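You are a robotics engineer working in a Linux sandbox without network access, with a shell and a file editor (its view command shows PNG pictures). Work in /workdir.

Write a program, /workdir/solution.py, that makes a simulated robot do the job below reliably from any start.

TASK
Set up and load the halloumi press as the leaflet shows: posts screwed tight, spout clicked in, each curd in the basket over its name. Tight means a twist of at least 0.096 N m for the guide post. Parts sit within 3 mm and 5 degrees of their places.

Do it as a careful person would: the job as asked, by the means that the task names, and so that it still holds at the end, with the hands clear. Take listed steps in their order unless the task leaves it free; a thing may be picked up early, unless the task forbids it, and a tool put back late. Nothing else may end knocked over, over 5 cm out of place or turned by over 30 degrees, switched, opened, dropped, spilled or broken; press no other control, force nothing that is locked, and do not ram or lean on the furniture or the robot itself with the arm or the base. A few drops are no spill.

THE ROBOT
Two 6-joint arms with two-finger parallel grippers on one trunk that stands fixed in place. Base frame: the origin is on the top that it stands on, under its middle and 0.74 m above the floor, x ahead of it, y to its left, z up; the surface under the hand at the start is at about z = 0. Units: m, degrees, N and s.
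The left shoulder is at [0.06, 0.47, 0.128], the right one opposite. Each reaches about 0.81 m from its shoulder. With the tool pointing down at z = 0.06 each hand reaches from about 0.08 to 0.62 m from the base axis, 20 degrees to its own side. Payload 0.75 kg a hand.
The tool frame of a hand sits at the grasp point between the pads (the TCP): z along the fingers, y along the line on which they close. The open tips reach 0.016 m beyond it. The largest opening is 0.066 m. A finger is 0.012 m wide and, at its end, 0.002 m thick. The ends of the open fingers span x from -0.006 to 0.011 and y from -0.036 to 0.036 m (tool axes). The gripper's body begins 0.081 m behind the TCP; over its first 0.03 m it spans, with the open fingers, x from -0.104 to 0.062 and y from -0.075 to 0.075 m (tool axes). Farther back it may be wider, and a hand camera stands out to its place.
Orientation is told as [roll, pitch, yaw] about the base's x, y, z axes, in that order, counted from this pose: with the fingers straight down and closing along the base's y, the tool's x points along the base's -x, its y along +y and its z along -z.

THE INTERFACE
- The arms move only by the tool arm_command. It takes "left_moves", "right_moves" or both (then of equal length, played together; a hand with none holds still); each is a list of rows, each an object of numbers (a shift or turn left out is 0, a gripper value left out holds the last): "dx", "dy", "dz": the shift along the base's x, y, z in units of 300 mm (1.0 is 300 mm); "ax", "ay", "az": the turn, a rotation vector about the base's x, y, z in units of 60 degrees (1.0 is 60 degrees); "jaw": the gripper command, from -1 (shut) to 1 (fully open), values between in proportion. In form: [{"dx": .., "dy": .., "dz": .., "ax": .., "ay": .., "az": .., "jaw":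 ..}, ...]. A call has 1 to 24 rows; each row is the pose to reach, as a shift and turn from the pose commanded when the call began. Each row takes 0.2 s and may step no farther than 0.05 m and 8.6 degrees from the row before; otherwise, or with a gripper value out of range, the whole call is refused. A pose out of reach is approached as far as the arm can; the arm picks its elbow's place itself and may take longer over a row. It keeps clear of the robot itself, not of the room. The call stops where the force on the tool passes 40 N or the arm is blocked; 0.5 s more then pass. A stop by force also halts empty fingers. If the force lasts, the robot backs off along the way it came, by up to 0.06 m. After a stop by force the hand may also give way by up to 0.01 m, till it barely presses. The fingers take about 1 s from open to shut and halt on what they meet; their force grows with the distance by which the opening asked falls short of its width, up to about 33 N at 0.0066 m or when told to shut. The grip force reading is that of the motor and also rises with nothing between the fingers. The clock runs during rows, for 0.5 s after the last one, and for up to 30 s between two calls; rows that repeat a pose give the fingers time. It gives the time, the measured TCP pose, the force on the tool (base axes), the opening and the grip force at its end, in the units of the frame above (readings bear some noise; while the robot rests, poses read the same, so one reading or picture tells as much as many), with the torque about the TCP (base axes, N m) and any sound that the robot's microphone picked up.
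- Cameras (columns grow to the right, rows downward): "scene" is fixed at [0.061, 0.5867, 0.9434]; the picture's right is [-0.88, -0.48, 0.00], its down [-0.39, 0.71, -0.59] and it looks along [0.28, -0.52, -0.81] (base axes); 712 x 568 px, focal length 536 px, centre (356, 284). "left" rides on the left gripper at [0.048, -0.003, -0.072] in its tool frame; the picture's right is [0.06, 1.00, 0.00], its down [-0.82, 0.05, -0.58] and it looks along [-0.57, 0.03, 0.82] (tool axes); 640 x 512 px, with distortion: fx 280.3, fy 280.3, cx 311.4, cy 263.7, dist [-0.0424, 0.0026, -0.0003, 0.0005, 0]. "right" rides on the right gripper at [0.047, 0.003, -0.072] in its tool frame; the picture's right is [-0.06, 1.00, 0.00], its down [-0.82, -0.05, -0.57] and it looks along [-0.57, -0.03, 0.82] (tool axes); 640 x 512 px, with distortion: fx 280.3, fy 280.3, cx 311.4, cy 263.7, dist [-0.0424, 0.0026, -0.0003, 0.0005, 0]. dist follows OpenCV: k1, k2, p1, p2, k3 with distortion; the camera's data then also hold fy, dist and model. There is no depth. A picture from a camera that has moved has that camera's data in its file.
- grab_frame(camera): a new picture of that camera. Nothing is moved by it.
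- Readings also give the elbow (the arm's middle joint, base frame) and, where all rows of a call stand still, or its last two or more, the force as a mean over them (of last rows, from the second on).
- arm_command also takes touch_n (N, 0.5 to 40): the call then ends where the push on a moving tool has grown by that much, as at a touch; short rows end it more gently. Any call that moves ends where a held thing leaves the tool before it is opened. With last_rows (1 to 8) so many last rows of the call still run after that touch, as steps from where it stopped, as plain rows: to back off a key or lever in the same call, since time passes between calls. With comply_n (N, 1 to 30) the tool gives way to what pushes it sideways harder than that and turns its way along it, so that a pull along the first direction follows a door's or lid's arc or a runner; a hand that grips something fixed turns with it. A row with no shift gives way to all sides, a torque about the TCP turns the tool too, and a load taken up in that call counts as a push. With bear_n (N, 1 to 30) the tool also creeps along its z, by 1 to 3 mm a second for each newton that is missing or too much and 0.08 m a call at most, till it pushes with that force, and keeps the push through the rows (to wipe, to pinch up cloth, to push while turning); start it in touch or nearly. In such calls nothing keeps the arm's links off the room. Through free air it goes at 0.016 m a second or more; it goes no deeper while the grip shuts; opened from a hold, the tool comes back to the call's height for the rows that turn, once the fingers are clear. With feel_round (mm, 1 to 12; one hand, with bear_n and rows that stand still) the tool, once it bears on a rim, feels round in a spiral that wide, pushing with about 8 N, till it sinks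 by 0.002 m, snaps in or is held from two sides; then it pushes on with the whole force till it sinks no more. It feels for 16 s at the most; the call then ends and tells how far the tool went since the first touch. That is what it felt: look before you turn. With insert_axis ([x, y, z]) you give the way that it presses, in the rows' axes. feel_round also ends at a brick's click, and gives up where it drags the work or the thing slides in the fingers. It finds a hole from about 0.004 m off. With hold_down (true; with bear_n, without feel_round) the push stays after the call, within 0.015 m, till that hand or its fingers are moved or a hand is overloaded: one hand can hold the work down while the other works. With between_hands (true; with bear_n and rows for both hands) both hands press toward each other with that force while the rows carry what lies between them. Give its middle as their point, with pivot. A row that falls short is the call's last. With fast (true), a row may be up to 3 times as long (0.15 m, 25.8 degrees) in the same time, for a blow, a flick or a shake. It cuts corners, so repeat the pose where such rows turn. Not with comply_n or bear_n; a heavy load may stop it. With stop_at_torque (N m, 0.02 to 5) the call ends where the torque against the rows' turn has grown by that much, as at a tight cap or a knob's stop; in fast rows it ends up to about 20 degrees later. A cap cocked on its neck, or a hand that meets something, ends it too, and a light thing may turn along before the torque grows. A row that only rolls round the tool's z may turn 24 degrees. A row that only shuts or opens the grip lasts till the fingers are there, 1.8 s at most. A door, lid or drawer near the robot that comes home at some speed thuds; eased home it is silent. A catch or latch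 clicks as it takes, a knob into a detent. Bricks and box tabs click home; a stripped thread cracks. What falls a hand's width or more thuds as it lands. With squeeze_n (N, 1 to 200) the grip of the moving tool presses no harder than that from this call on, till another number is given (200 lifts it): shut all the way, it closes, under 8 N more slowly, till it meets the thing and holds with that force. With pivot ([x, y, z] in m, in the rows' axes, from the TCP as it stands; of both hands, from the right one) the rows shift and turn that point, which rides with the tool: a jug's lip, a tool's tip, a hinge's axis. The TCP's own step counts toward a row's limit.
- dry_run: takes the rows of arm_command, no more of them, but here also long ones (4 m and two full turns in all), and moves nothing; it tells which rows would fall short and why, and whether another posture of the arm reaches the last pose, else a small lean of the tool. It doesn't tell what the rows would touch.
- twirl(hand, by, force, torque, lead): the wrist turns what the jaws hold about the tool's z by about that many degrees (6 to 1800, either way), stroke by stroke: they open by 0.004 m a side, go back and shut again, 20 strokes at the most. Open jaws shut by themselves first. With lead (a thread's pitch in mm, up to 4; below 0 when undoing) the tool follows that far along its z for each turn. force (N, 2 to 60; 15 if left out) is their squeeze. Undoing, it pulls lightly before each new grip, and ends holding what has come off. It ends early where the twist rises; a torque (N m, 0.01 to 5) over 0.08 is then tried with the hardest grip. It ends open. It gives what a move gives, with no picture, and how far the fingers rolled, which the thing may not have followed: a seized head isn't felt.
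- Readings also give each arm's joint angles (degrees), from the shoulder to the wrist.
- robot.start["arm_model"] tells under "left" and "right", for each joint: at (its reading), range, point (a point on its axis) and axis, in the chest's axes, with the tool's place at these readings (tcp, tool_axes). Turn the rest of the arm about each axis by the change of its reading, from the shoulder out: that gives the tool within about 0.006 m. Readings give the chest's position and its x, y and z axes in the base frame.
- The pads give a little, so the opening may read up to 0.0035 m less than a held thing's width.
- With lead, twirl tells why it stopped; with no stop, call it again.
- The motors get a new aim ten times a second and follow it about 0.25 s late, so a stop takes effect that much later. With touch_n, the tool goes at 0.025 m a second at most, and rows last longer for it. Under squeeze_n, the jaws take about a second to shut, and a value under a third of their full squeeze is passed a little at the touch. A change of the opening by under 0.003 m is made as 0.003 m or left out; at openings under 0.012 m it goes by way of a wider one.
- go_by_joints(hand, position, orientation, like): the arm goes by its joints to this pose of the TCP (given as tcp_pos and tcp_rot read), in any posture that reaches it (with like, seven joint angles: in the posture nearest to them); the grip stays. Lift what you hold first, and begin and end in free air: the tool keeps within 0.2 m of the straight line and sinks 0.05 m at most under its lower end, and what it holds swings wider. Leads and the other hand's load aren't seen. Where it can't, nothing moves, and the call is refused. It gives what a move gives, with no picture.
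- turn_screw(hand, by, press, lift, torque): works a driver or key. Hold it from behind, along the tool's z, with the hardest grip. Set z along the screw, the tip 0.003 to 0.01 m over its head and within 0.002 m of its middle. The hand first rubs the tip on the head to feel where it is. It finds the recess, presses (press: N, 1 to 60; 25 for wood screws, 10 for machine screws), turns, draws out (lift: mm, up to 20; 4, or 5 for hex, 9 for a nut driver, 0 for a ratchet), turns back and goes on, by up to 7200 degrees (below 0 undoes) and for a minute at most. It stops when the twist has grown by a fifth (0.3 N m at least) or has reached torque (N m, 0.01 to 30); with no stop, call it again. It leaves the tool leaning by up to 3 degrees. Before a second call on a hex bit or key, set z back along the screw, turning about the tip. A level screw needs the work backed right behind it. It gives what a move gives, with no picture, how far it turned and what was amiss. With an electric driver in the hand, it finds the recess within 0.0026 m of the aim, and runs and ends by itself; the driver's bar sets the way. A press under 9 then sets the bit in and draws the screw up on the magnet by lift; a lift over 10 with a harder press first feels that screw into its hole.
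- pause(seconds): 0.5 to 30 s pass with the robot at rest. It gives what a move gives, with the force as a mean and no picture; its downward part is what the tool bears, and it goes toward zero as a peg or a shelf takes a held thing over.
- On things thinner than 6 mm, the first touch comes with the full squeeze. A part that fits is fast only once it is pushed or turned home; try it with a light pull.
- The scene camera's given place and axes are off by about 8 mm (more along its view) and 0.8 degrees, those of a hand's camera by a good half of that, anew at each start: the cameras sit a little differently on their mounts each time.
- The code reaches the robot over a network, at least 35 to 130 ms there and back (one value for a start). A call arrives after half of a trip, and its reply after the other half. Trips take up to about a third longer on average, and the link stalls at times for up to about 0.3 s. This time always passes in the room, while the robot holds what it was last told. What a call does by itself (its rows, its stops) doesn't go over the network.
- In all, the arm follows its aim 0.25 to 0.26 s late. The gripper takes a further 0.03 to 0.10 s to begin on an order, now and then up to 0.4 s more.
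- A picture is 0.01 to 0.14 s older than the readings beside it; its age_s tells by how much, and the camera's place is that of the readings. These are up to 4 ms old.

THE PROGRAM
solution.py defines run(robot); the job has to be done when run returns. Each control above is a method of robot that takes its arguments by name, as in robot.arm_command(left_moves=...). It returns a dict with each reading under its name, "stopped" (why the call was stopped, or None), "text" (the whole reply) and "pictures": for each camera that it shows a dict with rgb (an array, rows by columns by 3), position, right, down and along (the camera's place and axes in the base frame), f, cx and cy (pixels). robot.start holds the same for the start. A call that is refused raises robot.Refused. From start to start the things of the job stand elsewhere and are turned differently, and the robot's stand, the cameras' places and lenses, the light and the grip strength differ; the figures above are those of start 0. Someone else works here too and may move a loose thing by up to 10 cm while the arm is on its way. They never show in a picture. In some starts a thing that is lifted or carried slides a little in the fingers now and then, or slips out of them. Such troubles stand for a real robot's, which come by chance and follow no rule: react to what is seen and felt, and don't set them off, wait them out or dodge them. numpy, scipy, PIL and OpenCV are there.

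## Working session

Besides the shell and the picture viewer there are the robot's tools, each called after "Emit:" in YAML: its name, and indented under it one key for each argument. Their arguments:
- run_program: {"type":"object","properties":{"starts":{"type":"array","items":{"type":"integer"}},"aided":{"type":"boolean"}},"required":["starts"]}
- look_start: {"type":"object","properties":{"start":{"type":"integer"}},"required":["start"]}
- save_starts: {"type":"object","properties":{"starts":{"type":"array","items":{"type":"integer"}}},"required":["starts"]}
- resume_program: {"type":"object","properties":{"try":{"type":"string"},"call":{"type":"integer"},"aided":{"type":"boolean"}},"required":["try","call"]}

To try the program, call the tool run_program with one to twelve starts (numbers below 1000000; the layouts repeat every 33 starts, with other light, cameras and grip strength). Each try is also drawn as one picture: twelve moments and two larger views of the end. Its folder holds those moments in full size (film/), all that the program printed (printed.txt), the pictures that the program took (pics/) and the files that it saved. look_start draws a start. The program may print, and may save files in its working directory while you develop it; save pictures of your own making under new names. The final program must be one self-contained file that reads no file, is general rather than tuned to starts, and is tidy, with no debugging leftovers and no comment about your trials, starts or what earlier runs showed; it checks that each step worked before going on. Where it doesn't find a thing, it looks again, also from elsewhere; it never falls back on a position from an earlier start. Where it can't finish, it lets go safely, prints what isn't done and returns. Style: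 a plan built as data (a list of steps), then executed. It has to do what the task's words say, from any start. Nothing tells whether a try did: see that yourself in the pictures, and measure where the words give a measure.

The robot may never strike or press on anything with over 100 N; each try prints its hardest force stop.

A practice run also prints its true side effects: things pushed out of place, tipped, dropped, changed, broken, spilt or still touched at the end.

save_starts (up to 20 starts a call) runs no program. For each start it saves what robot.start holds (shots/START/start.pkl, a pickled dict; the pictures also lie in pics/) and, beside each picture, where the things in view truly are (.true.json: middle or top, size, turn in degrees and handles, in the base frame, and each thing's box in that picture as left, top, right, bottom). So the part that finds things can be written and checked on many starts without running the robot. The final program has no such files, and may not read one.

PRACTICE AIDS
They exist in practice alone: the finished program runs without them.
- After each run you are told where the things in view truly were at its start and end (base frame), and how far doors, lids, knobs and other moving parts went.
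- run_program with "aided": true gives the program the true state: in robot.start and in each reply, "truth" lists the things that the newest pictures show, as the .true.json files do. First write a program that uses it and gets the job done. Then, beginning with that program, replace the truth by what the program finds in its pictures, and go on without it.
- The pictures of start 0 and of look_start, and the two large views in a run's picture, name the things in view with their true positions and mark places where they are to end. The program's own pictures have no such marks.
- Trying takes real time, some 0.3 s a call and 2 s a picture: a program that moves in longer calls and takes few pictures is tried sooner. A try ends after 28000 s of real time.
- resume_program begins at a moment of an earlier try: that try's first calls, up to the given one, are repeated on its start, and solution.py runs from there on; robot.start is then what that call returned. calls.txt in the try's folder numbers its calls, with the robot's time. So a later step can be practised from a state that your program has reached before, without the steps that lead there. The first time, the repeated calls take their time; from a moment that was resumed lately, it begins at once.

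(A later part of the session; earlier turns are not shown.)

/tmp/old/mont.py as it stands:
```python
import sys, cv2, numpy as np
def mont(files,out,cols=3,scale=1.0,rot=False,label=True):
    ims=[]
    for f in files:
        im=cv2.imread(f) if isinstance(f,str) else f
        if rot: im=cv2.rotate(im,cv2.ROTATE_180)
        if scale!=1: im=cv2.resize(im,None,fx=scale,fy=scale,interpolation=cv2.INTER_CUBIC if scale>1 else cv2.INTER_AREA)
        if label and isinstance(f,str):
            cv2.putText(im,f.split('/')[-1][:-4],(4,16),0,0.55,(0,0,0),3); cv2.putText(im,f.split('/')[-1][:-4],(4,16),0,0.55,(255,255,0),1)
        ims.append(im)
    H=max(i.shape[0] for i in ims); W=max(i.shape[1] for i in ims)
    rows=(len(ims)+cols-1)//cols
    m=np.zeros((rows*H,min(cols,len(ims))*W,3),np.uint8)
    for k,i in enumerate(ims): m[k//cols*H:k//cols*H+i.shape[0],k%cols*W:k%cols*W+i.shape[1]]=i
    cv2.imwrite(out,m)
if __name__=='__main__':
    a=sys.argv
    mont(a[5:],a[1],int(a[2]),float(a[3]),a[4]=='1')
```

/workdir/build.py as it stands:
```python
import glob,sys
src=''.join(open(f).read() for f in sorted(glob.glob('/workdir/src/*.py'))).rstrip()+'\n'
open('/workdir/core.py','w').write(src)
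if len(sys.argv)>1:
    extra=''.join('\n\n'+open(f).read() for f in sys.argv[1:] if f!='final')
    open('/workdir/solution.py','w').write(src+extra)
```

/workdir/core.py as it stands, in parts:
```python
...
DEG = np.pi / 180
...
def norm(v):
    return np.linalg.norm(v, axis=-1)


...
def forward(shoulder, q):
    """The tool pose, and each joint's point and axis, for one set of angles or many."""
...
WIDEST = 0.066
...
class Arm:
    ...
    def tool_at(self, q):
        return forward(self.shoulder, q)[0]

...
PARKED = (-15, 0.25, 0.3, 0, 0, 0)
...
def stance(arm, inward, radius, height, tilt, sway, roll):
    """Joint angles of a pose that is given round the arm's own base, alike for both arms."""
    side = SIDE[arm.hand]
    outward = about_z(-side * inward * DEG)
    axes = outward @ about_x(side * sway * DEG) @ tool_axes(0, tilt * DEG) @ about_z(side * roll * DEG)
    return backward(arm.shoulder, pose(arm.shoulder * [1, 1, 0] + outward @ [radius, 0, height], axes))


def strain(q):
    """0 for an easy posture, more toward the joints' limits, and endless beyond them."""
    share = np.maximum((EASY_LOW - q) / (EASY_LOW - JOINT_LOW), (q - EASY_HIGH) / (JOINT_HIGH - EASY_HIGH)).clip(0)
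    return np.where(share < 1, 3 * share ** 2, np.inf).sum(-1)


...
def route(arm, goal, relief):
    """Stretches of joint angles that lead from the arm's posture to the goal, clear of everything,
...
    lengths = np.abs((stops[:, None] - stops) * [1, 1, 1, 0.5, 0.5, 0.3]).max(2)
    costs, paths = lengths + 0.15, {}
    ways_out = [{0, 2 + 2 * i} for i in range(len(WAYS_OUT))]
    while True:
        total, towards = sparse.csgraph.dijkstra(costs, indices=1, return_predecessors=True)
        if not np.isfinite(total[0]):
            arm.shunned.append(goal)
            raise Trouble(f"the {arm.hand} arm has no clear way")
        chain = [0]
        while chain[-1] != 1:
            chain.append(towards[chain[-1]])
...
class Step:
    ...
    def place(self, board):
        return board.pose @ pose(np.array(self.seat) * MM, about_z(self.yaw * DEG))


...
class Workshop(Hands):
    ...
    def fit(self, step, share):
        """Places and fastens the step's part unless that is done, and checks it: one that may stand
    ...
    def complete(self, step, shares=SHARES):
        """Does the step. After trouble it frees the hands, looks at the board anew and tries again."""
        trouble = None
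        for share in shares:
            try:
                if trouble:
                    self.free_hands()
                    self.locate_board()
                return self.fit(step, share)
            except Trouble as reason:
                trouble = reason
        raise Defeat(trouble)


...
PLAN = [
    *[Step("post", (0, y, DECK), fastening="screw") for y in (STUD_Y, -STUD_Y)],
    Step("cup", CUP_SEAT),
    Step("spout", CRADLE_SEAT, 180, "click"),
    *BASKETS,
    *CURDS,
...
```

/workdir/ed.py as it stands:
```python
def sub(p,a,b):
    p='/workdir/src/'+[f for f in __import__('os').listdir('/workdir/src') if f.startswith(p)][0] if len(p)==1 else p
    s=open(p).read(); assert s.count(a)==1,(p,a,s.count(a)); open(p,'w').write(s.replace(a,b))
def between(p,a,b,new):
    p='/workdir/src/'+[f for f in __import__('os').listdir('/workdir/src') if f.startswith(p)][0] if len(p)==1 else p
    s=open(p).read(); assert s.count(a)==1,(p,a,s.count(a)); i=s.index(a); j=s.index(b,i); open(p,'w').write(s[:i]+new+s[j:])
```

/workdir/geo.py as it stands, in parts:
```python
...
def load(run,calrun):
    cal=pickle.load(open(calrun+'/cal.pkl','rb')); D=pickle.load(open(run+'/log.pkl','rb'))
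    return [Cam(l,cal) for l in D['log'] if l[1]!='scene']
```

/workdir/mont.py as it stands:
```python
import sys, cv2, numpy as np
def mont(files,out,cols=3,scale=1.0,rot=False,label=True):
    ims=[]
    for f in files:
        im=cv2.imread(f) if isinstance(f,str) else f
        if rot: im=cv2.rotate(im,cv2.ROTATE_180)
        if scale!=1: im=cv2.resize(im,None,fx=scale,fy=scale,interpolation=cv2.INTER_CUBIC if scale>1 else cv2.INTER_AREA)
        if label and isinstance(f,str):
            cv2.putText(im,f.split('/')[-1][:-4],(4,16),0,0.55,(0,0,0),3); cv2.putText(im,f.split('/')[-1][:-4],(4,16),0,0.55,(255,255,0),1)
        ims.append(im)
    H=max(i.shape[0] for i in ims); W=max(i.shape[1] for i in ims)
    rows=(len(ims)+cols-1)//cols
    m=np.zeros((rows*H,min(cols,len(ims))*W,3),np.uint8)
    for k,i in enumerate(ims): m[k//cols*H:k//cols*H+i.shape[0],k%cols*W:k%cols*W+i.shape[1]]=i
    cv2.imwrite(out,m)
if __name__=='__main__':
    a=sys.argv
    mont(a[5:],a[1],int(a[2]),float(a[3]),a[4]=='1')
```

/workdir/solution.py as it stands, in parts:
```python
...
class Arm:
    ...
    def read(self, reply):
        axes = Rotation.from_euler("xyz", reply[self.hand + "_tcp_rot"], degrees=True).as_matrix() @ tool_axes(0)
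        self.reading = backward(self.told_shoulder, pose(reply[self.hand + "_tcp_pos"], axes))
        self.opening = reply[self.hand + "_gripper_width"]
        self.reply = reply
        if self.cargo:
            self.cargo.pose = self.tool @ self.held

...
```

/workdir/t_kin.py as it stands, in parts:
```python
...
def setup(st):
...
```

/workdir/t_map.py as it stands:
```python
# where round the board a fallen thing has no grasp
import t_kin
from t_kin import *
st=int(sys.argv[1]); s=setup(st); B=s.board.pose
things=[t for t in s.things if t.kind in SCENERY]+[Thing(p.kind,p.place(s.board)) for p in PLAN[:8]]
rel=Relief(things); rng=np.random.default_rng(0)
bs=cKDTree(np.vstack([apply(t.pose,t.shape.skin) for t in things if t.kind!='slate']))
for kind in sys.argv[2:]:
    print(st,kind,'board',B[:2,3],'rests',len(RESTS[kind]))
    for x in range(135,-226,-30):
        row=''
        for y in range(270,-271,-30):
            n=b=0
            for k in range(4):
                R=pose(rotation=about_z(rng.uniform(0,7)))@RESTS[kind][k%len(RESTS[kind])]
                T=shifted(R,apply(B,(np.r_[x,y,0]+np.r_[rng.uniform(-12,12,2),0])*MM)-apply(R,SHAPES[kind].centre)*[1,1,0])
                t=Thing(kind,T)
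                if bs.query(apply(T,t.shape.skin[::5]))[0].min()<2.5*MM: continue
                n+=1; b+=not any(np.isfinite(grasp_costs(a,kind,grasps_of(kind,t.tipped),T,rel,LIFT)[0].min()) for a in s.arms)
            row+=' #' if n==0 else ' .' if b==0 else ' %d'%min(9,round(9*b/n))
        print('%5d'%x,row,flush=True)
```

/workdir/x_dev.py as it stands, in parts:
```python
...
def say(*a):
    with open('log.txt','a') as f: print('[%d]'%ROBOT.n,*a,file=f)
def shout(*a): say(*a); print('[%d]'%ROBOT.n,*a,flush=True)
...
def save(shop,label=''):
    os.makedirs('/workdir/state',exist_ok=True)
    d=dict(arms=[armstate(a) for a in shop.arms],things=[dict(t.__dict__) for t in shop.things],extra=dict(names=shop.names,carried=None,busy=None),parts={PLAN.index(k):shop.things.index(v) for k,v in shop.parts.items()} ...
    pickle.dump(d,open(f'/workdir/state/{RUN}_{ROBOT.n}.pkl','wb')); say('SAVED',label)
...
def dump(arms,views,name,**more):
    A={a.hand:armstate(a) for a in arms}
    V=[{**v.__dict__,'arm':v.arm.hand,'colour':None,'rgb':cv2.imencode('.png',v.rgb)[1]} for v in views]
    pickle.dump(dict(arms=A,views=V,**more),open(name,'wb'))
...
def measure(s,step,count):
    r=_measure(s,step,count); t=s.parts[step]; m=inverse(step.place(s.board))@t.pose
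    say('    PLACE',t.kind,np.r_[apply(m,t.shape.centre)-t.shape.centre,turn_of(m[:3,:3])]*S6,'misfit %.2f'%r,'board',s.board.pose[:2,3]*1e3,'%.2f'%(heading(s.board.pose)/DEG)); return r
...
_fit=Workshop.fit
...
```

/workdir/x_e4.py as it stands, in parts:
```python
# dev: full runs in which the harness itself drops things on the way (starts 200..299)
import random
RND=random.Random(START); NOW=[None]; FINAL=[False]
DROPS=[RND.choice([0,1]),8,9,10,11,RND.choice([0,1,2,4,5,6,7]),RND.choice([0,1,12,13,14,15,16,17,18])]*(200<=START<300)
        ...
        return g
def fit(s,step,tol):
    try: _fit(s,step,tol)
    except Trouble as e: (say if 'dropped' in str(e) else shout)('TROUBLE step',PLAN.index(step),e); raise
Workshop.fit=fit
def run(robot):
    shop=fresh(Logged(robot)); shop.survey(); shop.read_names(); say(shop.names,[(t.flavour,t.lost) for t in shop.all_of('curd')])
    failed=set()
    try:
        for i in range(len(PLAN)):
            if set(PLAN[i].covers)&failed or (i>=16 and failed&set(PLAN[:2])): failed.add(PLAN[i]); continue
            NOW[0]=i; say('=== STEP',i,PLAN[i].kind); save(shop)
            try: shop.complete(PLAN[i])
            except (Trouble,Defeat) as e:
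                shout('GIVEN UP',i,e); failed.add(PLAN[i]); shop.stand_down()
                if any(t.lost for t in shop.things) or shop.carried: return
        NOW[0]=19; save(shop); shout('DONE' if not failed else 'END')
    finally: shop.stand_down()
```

View /tmp/m2.png

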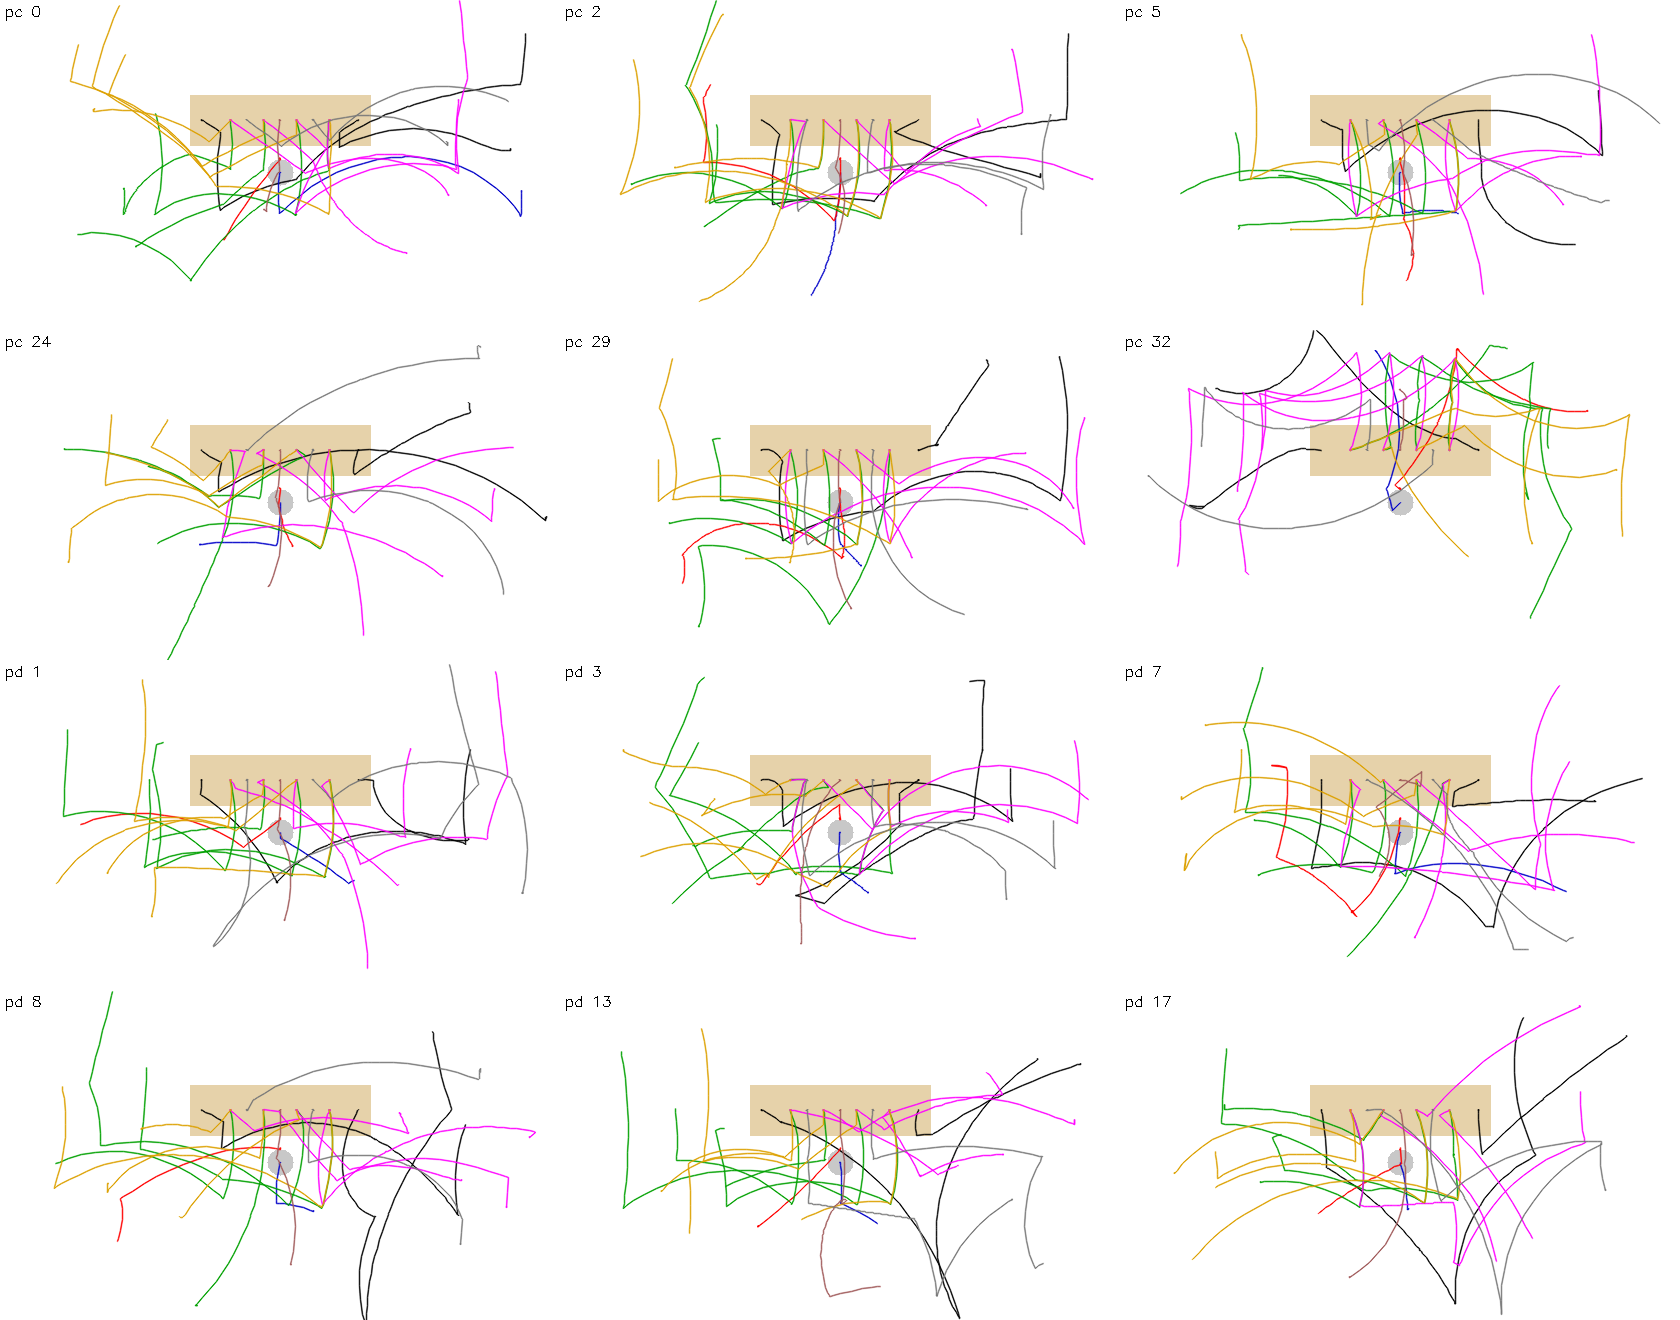

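```bash
cd /workdir && python3 - <<'EOF'
import pickle,numpy as np
P=pickle.load(open('runs/029_start0/probe.pkl','rb')); print(type(P),len(P)); print(str(P[:2] if isinstance(P,list) else list(P.items())[:2])[:1200])
EOF
grep -l "probe" *.py | head; cat > t_way.py <<'EOF'
# postures that routes pass (offline)
import t_kin,os
from t_kin import *
Q=[]; _r=route
def route2(arm,goal,relief):
    paths=_r(arm,goal,relief)
    Q.extend((st,arm.hand,arm.cargo.kind if arm.cargo else '',len(paths),p,arm.tool_at(p),arm.shoulder) for p in paths); return paths
core.route=route2
for st in map(int,sys.argv[1:]):
    s=setup(st); t_kin.LOG=LOG=[]; t0=time.time(); fails=[]
    for step in PLAN:
        try: s.fit(step,.75)
        except (Trouble,Defeat) as e:
            fails.append('%s:%s'%(step.kind,e))
            t=s.parts[step]; s.seated.add(step); t.pose=step.place(s.board); t.placed=True; s.carried=s.busy=None
            for a in s.arms: a.reading=stance(a,*PARKED)-a.offsets; a.jaw=a.opening=WIDEST; a.cargo=None
    print(st,'%.0fs'%(time.time()-t0),fails,[l for l in LOG if 'LIMIT' in l],flush=True)
pickle.dump(Q,open(os.environ['OUT'],'wb'))
EOF
cp t_way.py /tmp/old/; (OUT=/tmp/wa.pkl python3 t_way.py 0 2 3 7 17 29 32 > /tmp/e1a.txt 2>&1 &  (cd /tmp/old; OUT=/tmp/wb.pkl python3 t_way.py 0 2 3 7 17 29 32 > /tmp/e1b.txt 2>&1); wait); cat /tmp/e1a.txt | tr '\n' ';'
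```

```text
<class 'list'> 500
[('left', array([ 2.61189764e-01, -3.41088736e-01,  1.66596835e+00,  1.42724015e-03,
        1.80202680e+00, -1.67875392e-03]), array([ 1.12244794, -0.23840058,  2.66562308,  0.58340054,  0.86271735,
       -2.59651621]), 'every row is in reach'), ('right', array([-2.59226672e-01, -3.39210852e-01,  1.66435762e+00,  4.54787533e-18,
        1.80245489e+00,  8.47538619e-04]), array([-0.54857012,  0.02750606,  2.64274741,  0.71597273,  1.06601215,
        2.52356331]), "right hand would fall short: row 12 (row 12: the arm would meet the robot's body; short by 0.01 m and 141.0 degrees; another posture of the arm reaches the last pose)")]
e35.py
t_kin.py
t_probe.py
x_probe.py
0 95s [] [];2 61s [] [];3 81s [] [];7 87s [] [];17 74s [] [];29 59s [] [];32 59s [] [];
```

```bash
cd /workdir && cat t_probe.py; cat x_probe.py; ls -la /tmp/wa.pkl /tmp/wb.pkl; diff src_038/g_planning.py src/g_planning.py; cmp solution.py final_039.py && echo "solution.py is the tested final build"
```

```text
from core import *
import pickle,re,collections
np.set_printoptions(precision=1,suppress=True,linewidth=200)
D=pickle.load(open('runs/029_start0/probe.pkl','rb'))
print(collections.Counter(re.sub(r'[0-9., ]+',' ',t)[:110].replace('left','').replace('right','') for *_,t in D).most_common(12))
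class A: pass
rel=Relief([])
rows=[]
for hand,q0,q,t in D:
    a=A(); a.shoulder=np.array([.06,.47*SIDE[hand],.128])
    m=re.search(r'short: row (\d+)',t); first=int(m.group(1)) if m else 13
    if m and 'body' not in t: continue
    qs=np.linspace(q0,q,13)
    for k in range(max(first-1,1),min(first,12)+1):
        if k==12 or k>=first-1:
            T,J,_=forward(a.shoulder,qs[k]); f,b=hand_points(.066)
            P=apply(T,np.vstack([f,b]))-a.shoulder*[1,1,0]
            rows.append((k==first,T,J,P,rel.crowding(a,qs[k][None],.066)[0],qs[k],a.shoulder))
bad=np.array([r[0] for r in rows]); print(len(rows),bad.sum())
cr=np.array([r[4] for r in rows])
print('bad with finite crowding',np.sort(cr[bad&np.isfinite(cr)])); print('good',np.histogram(cr[~bad].clip(0,9),[0,.01,.5,1.5,5,10])[0])
pickle.dump(rows,open('/tmp/rows.pkl','wb'))
for r in rows:
    if r[0] and np.isfinite(r[4]):
        P=r[3]*1e3; rad=norm(P[:,:2]); i=np.argmin(rad+np.maximum(P[:,2]-170,0)); low=P[P[:,2]<40]
        print(r[5]/DEG,'crowd %.1f'%r[4],'nearest r %.0f z %.0f'%(rad[i],P[i,2]),'tool pt',apply(inverse(r[1]),r[3][i]+r[6]*[1,1,0])*1e3,'lowest',P[:,2].min().round(),'r low',norm(low[:,:2]).min().round() if len(low) else '')
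def run(robot):
    shop=fresh(robot)
    if START==0:
        rng=np.random.default_rng(1); out=[]
        for a in shop.arms: a.follow(np.linspace(a.q,stance(a,*PARKED)))
        while len(out)<500:
            a=shop.arms[len(out)%2]
            r,az,z,yaw,tilt,roll=rng.uniform([.1,-100,.01,-180,0,-180],[.28,100,.12,180,80,180])
            if rng.random()<.7: roll=rng.choice([0,180])
            T=pose(a.shoulder*[1,1,0]+[r*np.cos(az*DEG),r*np.sin(az*DEG),z],tool_axes(yaw*DEG,tilt*DEG)@about_z(roll*DEG))
            q=backward(a.shoulder,T)
            if not np.isfinite(strain(q)): continue
            start=forward(a.shoulder,a.command)[0]; rows=[]
            for qq in np.linspace(a.command,q,13)[1:]:
                tw=twist_between(start,forward(a.shoulder,qq)[0])/np.repeat([0.3,60*DEG],3)
                rows.append(dict(zip(("dx","dy","dz","ax","ay","az"),tw.tolist())))
            try: r=robot.dry_run(**{a.hand+'_moves':rows})
            except robot.Refused as e: print('refused',e); continue
            out.append((a.hand,np.array(a.command),q,r['text']))
            if len(out)<4: print(r.keys(),r['text'][:400])
        pickle.dump(out,open('probe.pkl','wb')); return
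    shop.survey()
    t=min(shop.all_of('curd'),key=lambda t:abs(norm(t.centre[:2]-[.06,-.47])-.3))
    leg=shop.plan_leg(t,t.pose); print(t.flavour,t.centre,leg.arm.hand)
    HANDLING['curd'].squeeze={1:200,3:9,5:4}[START]
    shop.take(t,leg); print(state(leg.arm)); shop.bring(t,leg)
    if START==5:
        leg.arm.press(15); print(state(leg.arm))
    shop.let_go(); shop.park(leg.arm)
-rw-r--r-- 1 agent agent 14097170 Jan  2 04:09 /tmp/wa.pkl
-rw-r--r-- 1 agent agent 13696798 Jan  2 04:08 /tmp/wb.pkl
86c86,87
< EASY_RADIUS = 0.45
---
> LANES = np.array([(-x, 0, z) for x in (100, 190) for z in (0, 40, 80)]) * MM
> EASY_RADIUS, SCATTER = 0.45, 55 * MM
120a122
>         self.board = next(thing.pose for thing in things if thing.kind == "board")
142a145,151
>     def hazard(self, points):
>         """From 0 to 1, how apt a load over each point is to fall where no hand can take it:
>         behind the board, or on the cup."""
>         x, y, _ = apply(inverse(self.board), points).T
>         behind = (np.sign(self.board[0, 0]) * x / SCATTER + 0.5).clip(0, 1) * (np.abs(y) < DECK_HALF[1] + SCATTER)
>         return np.maximum(behind, 0.8 * (np.hypot(x - CUP_SEAT[0] * MM, y) < SCATTER))
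> 
289,290c298,300
< def waypoints(arm, ends):
<     """The two end postures, and others that a route between them may pass: beside and over them, or drawn in."""
---
> def waypoints(arm, ends, relief):
>     """The two end postures, and others that a route between them may pass: beside and over them, drawn in,
>     or in a lane before the board."""
294c304,306
<     raised = np.array([*[shifted(tools, shift) for shift in (*WAYS_OUT, *RISES, *drawn_in)], standoff(tools)])
---
>     in_lane = LANES[:, None] + (relief.board - tools)[:, :3, 3] * [1, 0, 0]
>     shifts = (*WAYS_OUT, *RISES, *drawn_in, *in_lane)
>     raised = np.array([*[shifted(tools, shift) for shift in shifts], standoff(tools)])
302,303c314,315
<     with a load kept low and level. A goal that can't be reached is shunned."""
<     stops, cargo = waypoints(arm, np.array([arm.q, goal])), arm.cargo_skin
---
>     with a load kept low, level and before the board. A goal that can't be reached is shunned."""
>     stops, cargo = waypoints(arm, np.array([arm.q, goal]), relief), arm.cargo_skin
323c335,336
<             toll = 20 * norm(np.diff(tools[:, :2, 3], axis=0)) @ (heights < CRUISING_HEIGHT)
---
>             steps = norm(np.diff(tools[:, :2, 3], axis=0))
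>             toll = 20 * steps @ (heights < CRUISING_HEIGHT)
326a340
>                 toll += 15 * steps @ relief.hazard(tools[1:, :3, 3])
solution.py is the tested final build
```

```bash
cd /workdir && cat > /tmp/an.py <<'EOF'
import sys; sys.path.insert(0,'/workdir')
from dv import *
for f in ('/tmp/wb.pkl','/tmp/wa.pkl'):
    Q=pickle.load(open(f,'rb'))
    for label,sel in (('cargo',lambda k:k!=''),('empty',lambda k:k=='')):
        R=[r for r in Q if sel(r[2])]
        q=np.vstack([r[4] for r in R])/DEG
        rad=np.concatenate([norm((r[5][:,:3,3]-r[6])[:,:2]) for r in R])
        wr=np.concatenate([norm((forward(r[6],r[4])[1][:,4]-r[6])[:,:2]) for r in R])
        ends=np.array([strain(r[4][-1]) for r in R])
        print(f,label,'links',len(R),'min',q.min(0).round(),'max',q.max(0).round(),'tool radius min %.3f wrist radius min %.3f'%(rad.min(),wr.min()),'elbow>150: %d'%sum((r[4][:,2]>150*DEG).any() for r in R),'strain>1: %d inf: %d'%((ends>1).sum(),np.isinf(ends).sum()))
EOF
python3 /tmp/an.py
```

```text
/tmp/wb.pkl cargo links 507 min [ -90.  -37.   30.  -91.   34. -152.] max [ 98.  57. 151.  90. 120. 149.] tool radius min 0.152 wrist radius min 0.169 elbow>150: 1 strain>1: 38 inf: 4
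/tmp/wb.pkl empty links 1742 min [ -93.  -31.   30.  -89.   31. -151.] max [100.  48. 148.  86. 120. 148.] tool radius min 0.167 wrist radius min 0.164 elbow>150: 0 strain>1: 31 inf: 13
/tmp/wa.pkl cargo links 563 min [ -90.  -41.   30.  -91.   21. -157.] max [ 98.  57. 151.  90. 115. 162.] tool radius min 0.152 wrist radius min 0.145 elbow>150: 3 strain>1: 34 inf: 0
/tmp/wa.pkl empty links 1734 min [ -93.  -31.   30.  -89.   31. -151.] max [100.  48. 148.  86. 120. 148.] tool radius min 0.167 wrist radius min 0.164 elbow>150: 0 strain>1: 21 inf: 6
```

```bash
cd /workdir && cat > /tmp/p3.py <<'EOF'
import sys; sys.path.insert(0,'/workdir')
from ed import *
sub('g','''    costs, paths = lengths + 0.15, {}
''','''    efforts = 0.075 + 0.1 * strain(stops).clip(0, 5)
    costs, paths = lengths + efforts + efforts[:, None], {}
''')
sub('h','''            except Trouble as reason:
                trouble = reason
''','''            except Trouble as reason:
                print(f"Trouble with {step}: {reason}.")
                trouble = reason
''')
EOF
python3 /tmp/p3.py && python3 build.py && awk 'length>120' core.py | wc -l
(OUT=/tmp/pc.pkl python3 t_exp.py $(seq 0 2 32) > /tmp/e1a.txt 2>&1 &  OUT=/tmp/pd.pkl python3 t_exp.py $(seq 1 2 31) > /tmp/e1b.txt 2>&1; wait); cat /tmp/e1a.txt /tmp/e1b.txt
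```

```text
0
Still running in the background as job /tmp/bash_jobs.1000/2c645a5893fc (pid 8655).
```

```bash
cd /workdir && for i in $(seq 56); do [ -f /tmp/bash_jobs.1000/2c645a5893fc/rc ] && break; sleep 10; done; cat /tmp/e1a.txt /tmp/e1b.txt
```

```text
0 69s len 10.57 behind 0.07 over 1.93 z 0.156 calls 233 rows 1154 lean 37 [] []
2 64s len 11.31 behind 0.02 over 1.32 z 0.144 calls 224 rows 1170 lean 24 [] []
4 87s len 10.65 behind 0.02 over 1.44 z 0.136 calls 252 rows 1233 lean 52 [] []
6 108s len 9.75 behind 0.00 over 1.39 z 0.149 calls 242 rows 1256 lean 36 [] []
8 101s len 10.81 behind 0.32 over 1.78 z 0.151 calls 227 rows 1128 lean 24 [] []
10 89s len 9.04 behind 0.22 over 2.14 z 0.155 calls 239 rows 1207 lean 24 [] []
12 62s len 9.46 behind 0.34 over 1.77 z 0.156 calls 215 rows 1046 lean 27 [] []
14 69s len 11.30 behind 0.01 over 1.72 z 0.144 calls 246 rows 1181 lean 23 [] []
16 57s len 10.21 behind 0.00 over 1.77 z 0.148 calls 234 rows 1146 lean 23 [] []
18 95s len 10.56 behind 0.28 over 1.20 z 0.140 calls 250 rows 1245 lean 26 [] []
20 74s len 10.86 behind 0.00 over 1.59 z 0.142 calls 252 rows 1313 lean 38 [] []
22 67s len 10.17 behind 0.21 over 1.57 z 0.150 calls 246 rows 1224 lean 59 [] []
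24 63s len 9.22 behind 0.24 over 1.81 z 0.157 calls 214 rows 1013 lean 32 [] []
26 78s len 9.44 behind 0.09 over 1.24 z 0.150 calls 233 rows 1132 lean 20 [] []
28 87s len 10.27 behind 0.02 over 1.55 z 0.149 calls 230 rows 1082 lean 22 [] []
30 81s len 10.13 behind 0.00 over 1.44 z 0.149 calls 232 rows 1121 lean 27 [] []
32 61s len 11.56 behind 0.81 over 1.81 z 0.152 calls 231 rows 1169 lean 17 [] []
MEAN len 10.31 behind 0.16 over 1.62 z 0.148 calls 235 rows 1165 cup 0.37
1 86s len 10.90 behind 0.02 over 1.46 z 0.136 calls 241 rows 1149 lean 18 [] []
3 83s len 10.69 behind 0.00 over 2.03 z 0.152 calls 263 rows 1285 lean 45 [] []
5 59s len 9.36 behind 0.19 over 1.65 z 0.151 calls 213 rows 1062 lean 31 [] []
7 107s len 10.54 behind 0.20 over 1.78 z 0.151 calls 235 rows 1133 lean 20 [] []
9 82s len 10.12 behind 0.26 over 1.63 z 0.148 calls 233 rows 1167 lean 38 [] []
11 110s len 10.73 behind 0.26 over 1.66 z 0.149 calls 244 rows 1240 lean 23 [] []
13 86s len 10.22 behind 0.03 over 1.72 z 0.148 calls 241 rows 1190 lean 42 [] []
15 60s len 10.20 behind 0.00 over 1.60 z 0.150 calls 230 rows 1121 lean 16 [] []
17 74s len 10.62 behind 0.25 over 1.46 z 0.143 calls 237 rows 1174 lean 29 [] []
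19 87s len 10.94 behind 0.57 over 1.36 z 0.150 calls 242 rows 1295 lean 32 [] []
21 69s len 10.85 behind 0.21 over 1.60 z 0.147 calls 241 rows 1169 lean 43 [] []
23 81s len 10.14 behind 0.28 over 1.45 z 0.142 calls 236 rows 1214 lean 28 [] []
25 87s len 10.43 behind 0.21 over 1.23 z 0.147 calls 249 rows 1276 lean 52 [] []
27 79s len 9.90 behind 0.05 over 1.55 z 0.145 calls 233 rows 1166 lean 32 [] []
29 67s len 10.39 behind 0.00 over 1.30 z 0.149 calls 227 rows 1177 lean 25 [] []
31 78s len 10.72 behind 0.24 over 1.73 z 0.140 calls 236 rows 1159 lean 33 [] []
MEAN len 10.42 behind 0.17 over 1.58 z 0.147 calls 237 rows 1186 cup 0.36
```

```bash
cd /workdir && python3 - <<'EOF'
s=open('x_e4.py').read()
s=s.replace("        NOW[0]=19; save(shop);","        NOW[0]=19; save(shop); shout('cup, spout at end: %.2f %.2f'%(shop.measure(PLAN[2],3),shop.measure(PLAN[3],3)));")
s=s.replace("def fit(s,step,tol):\n    try: _fit(s,step,tol)\n    except Trouble as e: (say if 'dropped' in str(e) else shout)('TROUBLE step',PLAN.index(step),e); raise","def fit(s,step,tol):\n    try: _fit(s,step,tol)\n    except Trouble as e: say('TROUBLE step',PLAN.index(step),e); raise")
s=s.replace("import random\n","import random,builtins\ndef print(*a,**k):\n    if not str(a[0]).startswith('Trouble with'): builtins.print(*a,**k)\n")
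open('x_e4.py','w').write(s)
EOF
tail -22 x_e4.py | head -12; cp -r src src_040; python3 build.py x_dev.py x_e4.py && python3 -c "import solution" && echo ok; df -h /workdir | tail -1
```

```text
            out=f(*a,**kw)
            if out.get('truth'):
                with open('truth.pkl','ab') as o: pickle.dump((ROBOT.n,NOW[0],out['truth']),o)
            return out
        return g
def fit(s,step,tol):
    try: _fit(s,step,tol)
    except Trouble as e: say('TROUBLE step',PLAN.index(step),e); raise
Workshop.fit=fit
def run(robot):
    shop=fresh(Logged(robot)); shop.survey(); shop.read_names(); say(shop.names,[(t.flavour,t.lost) for t in shop.all_of('curd')])
    failed=set()
ok
/dev/vda        252G   16G   66G  19% /
```

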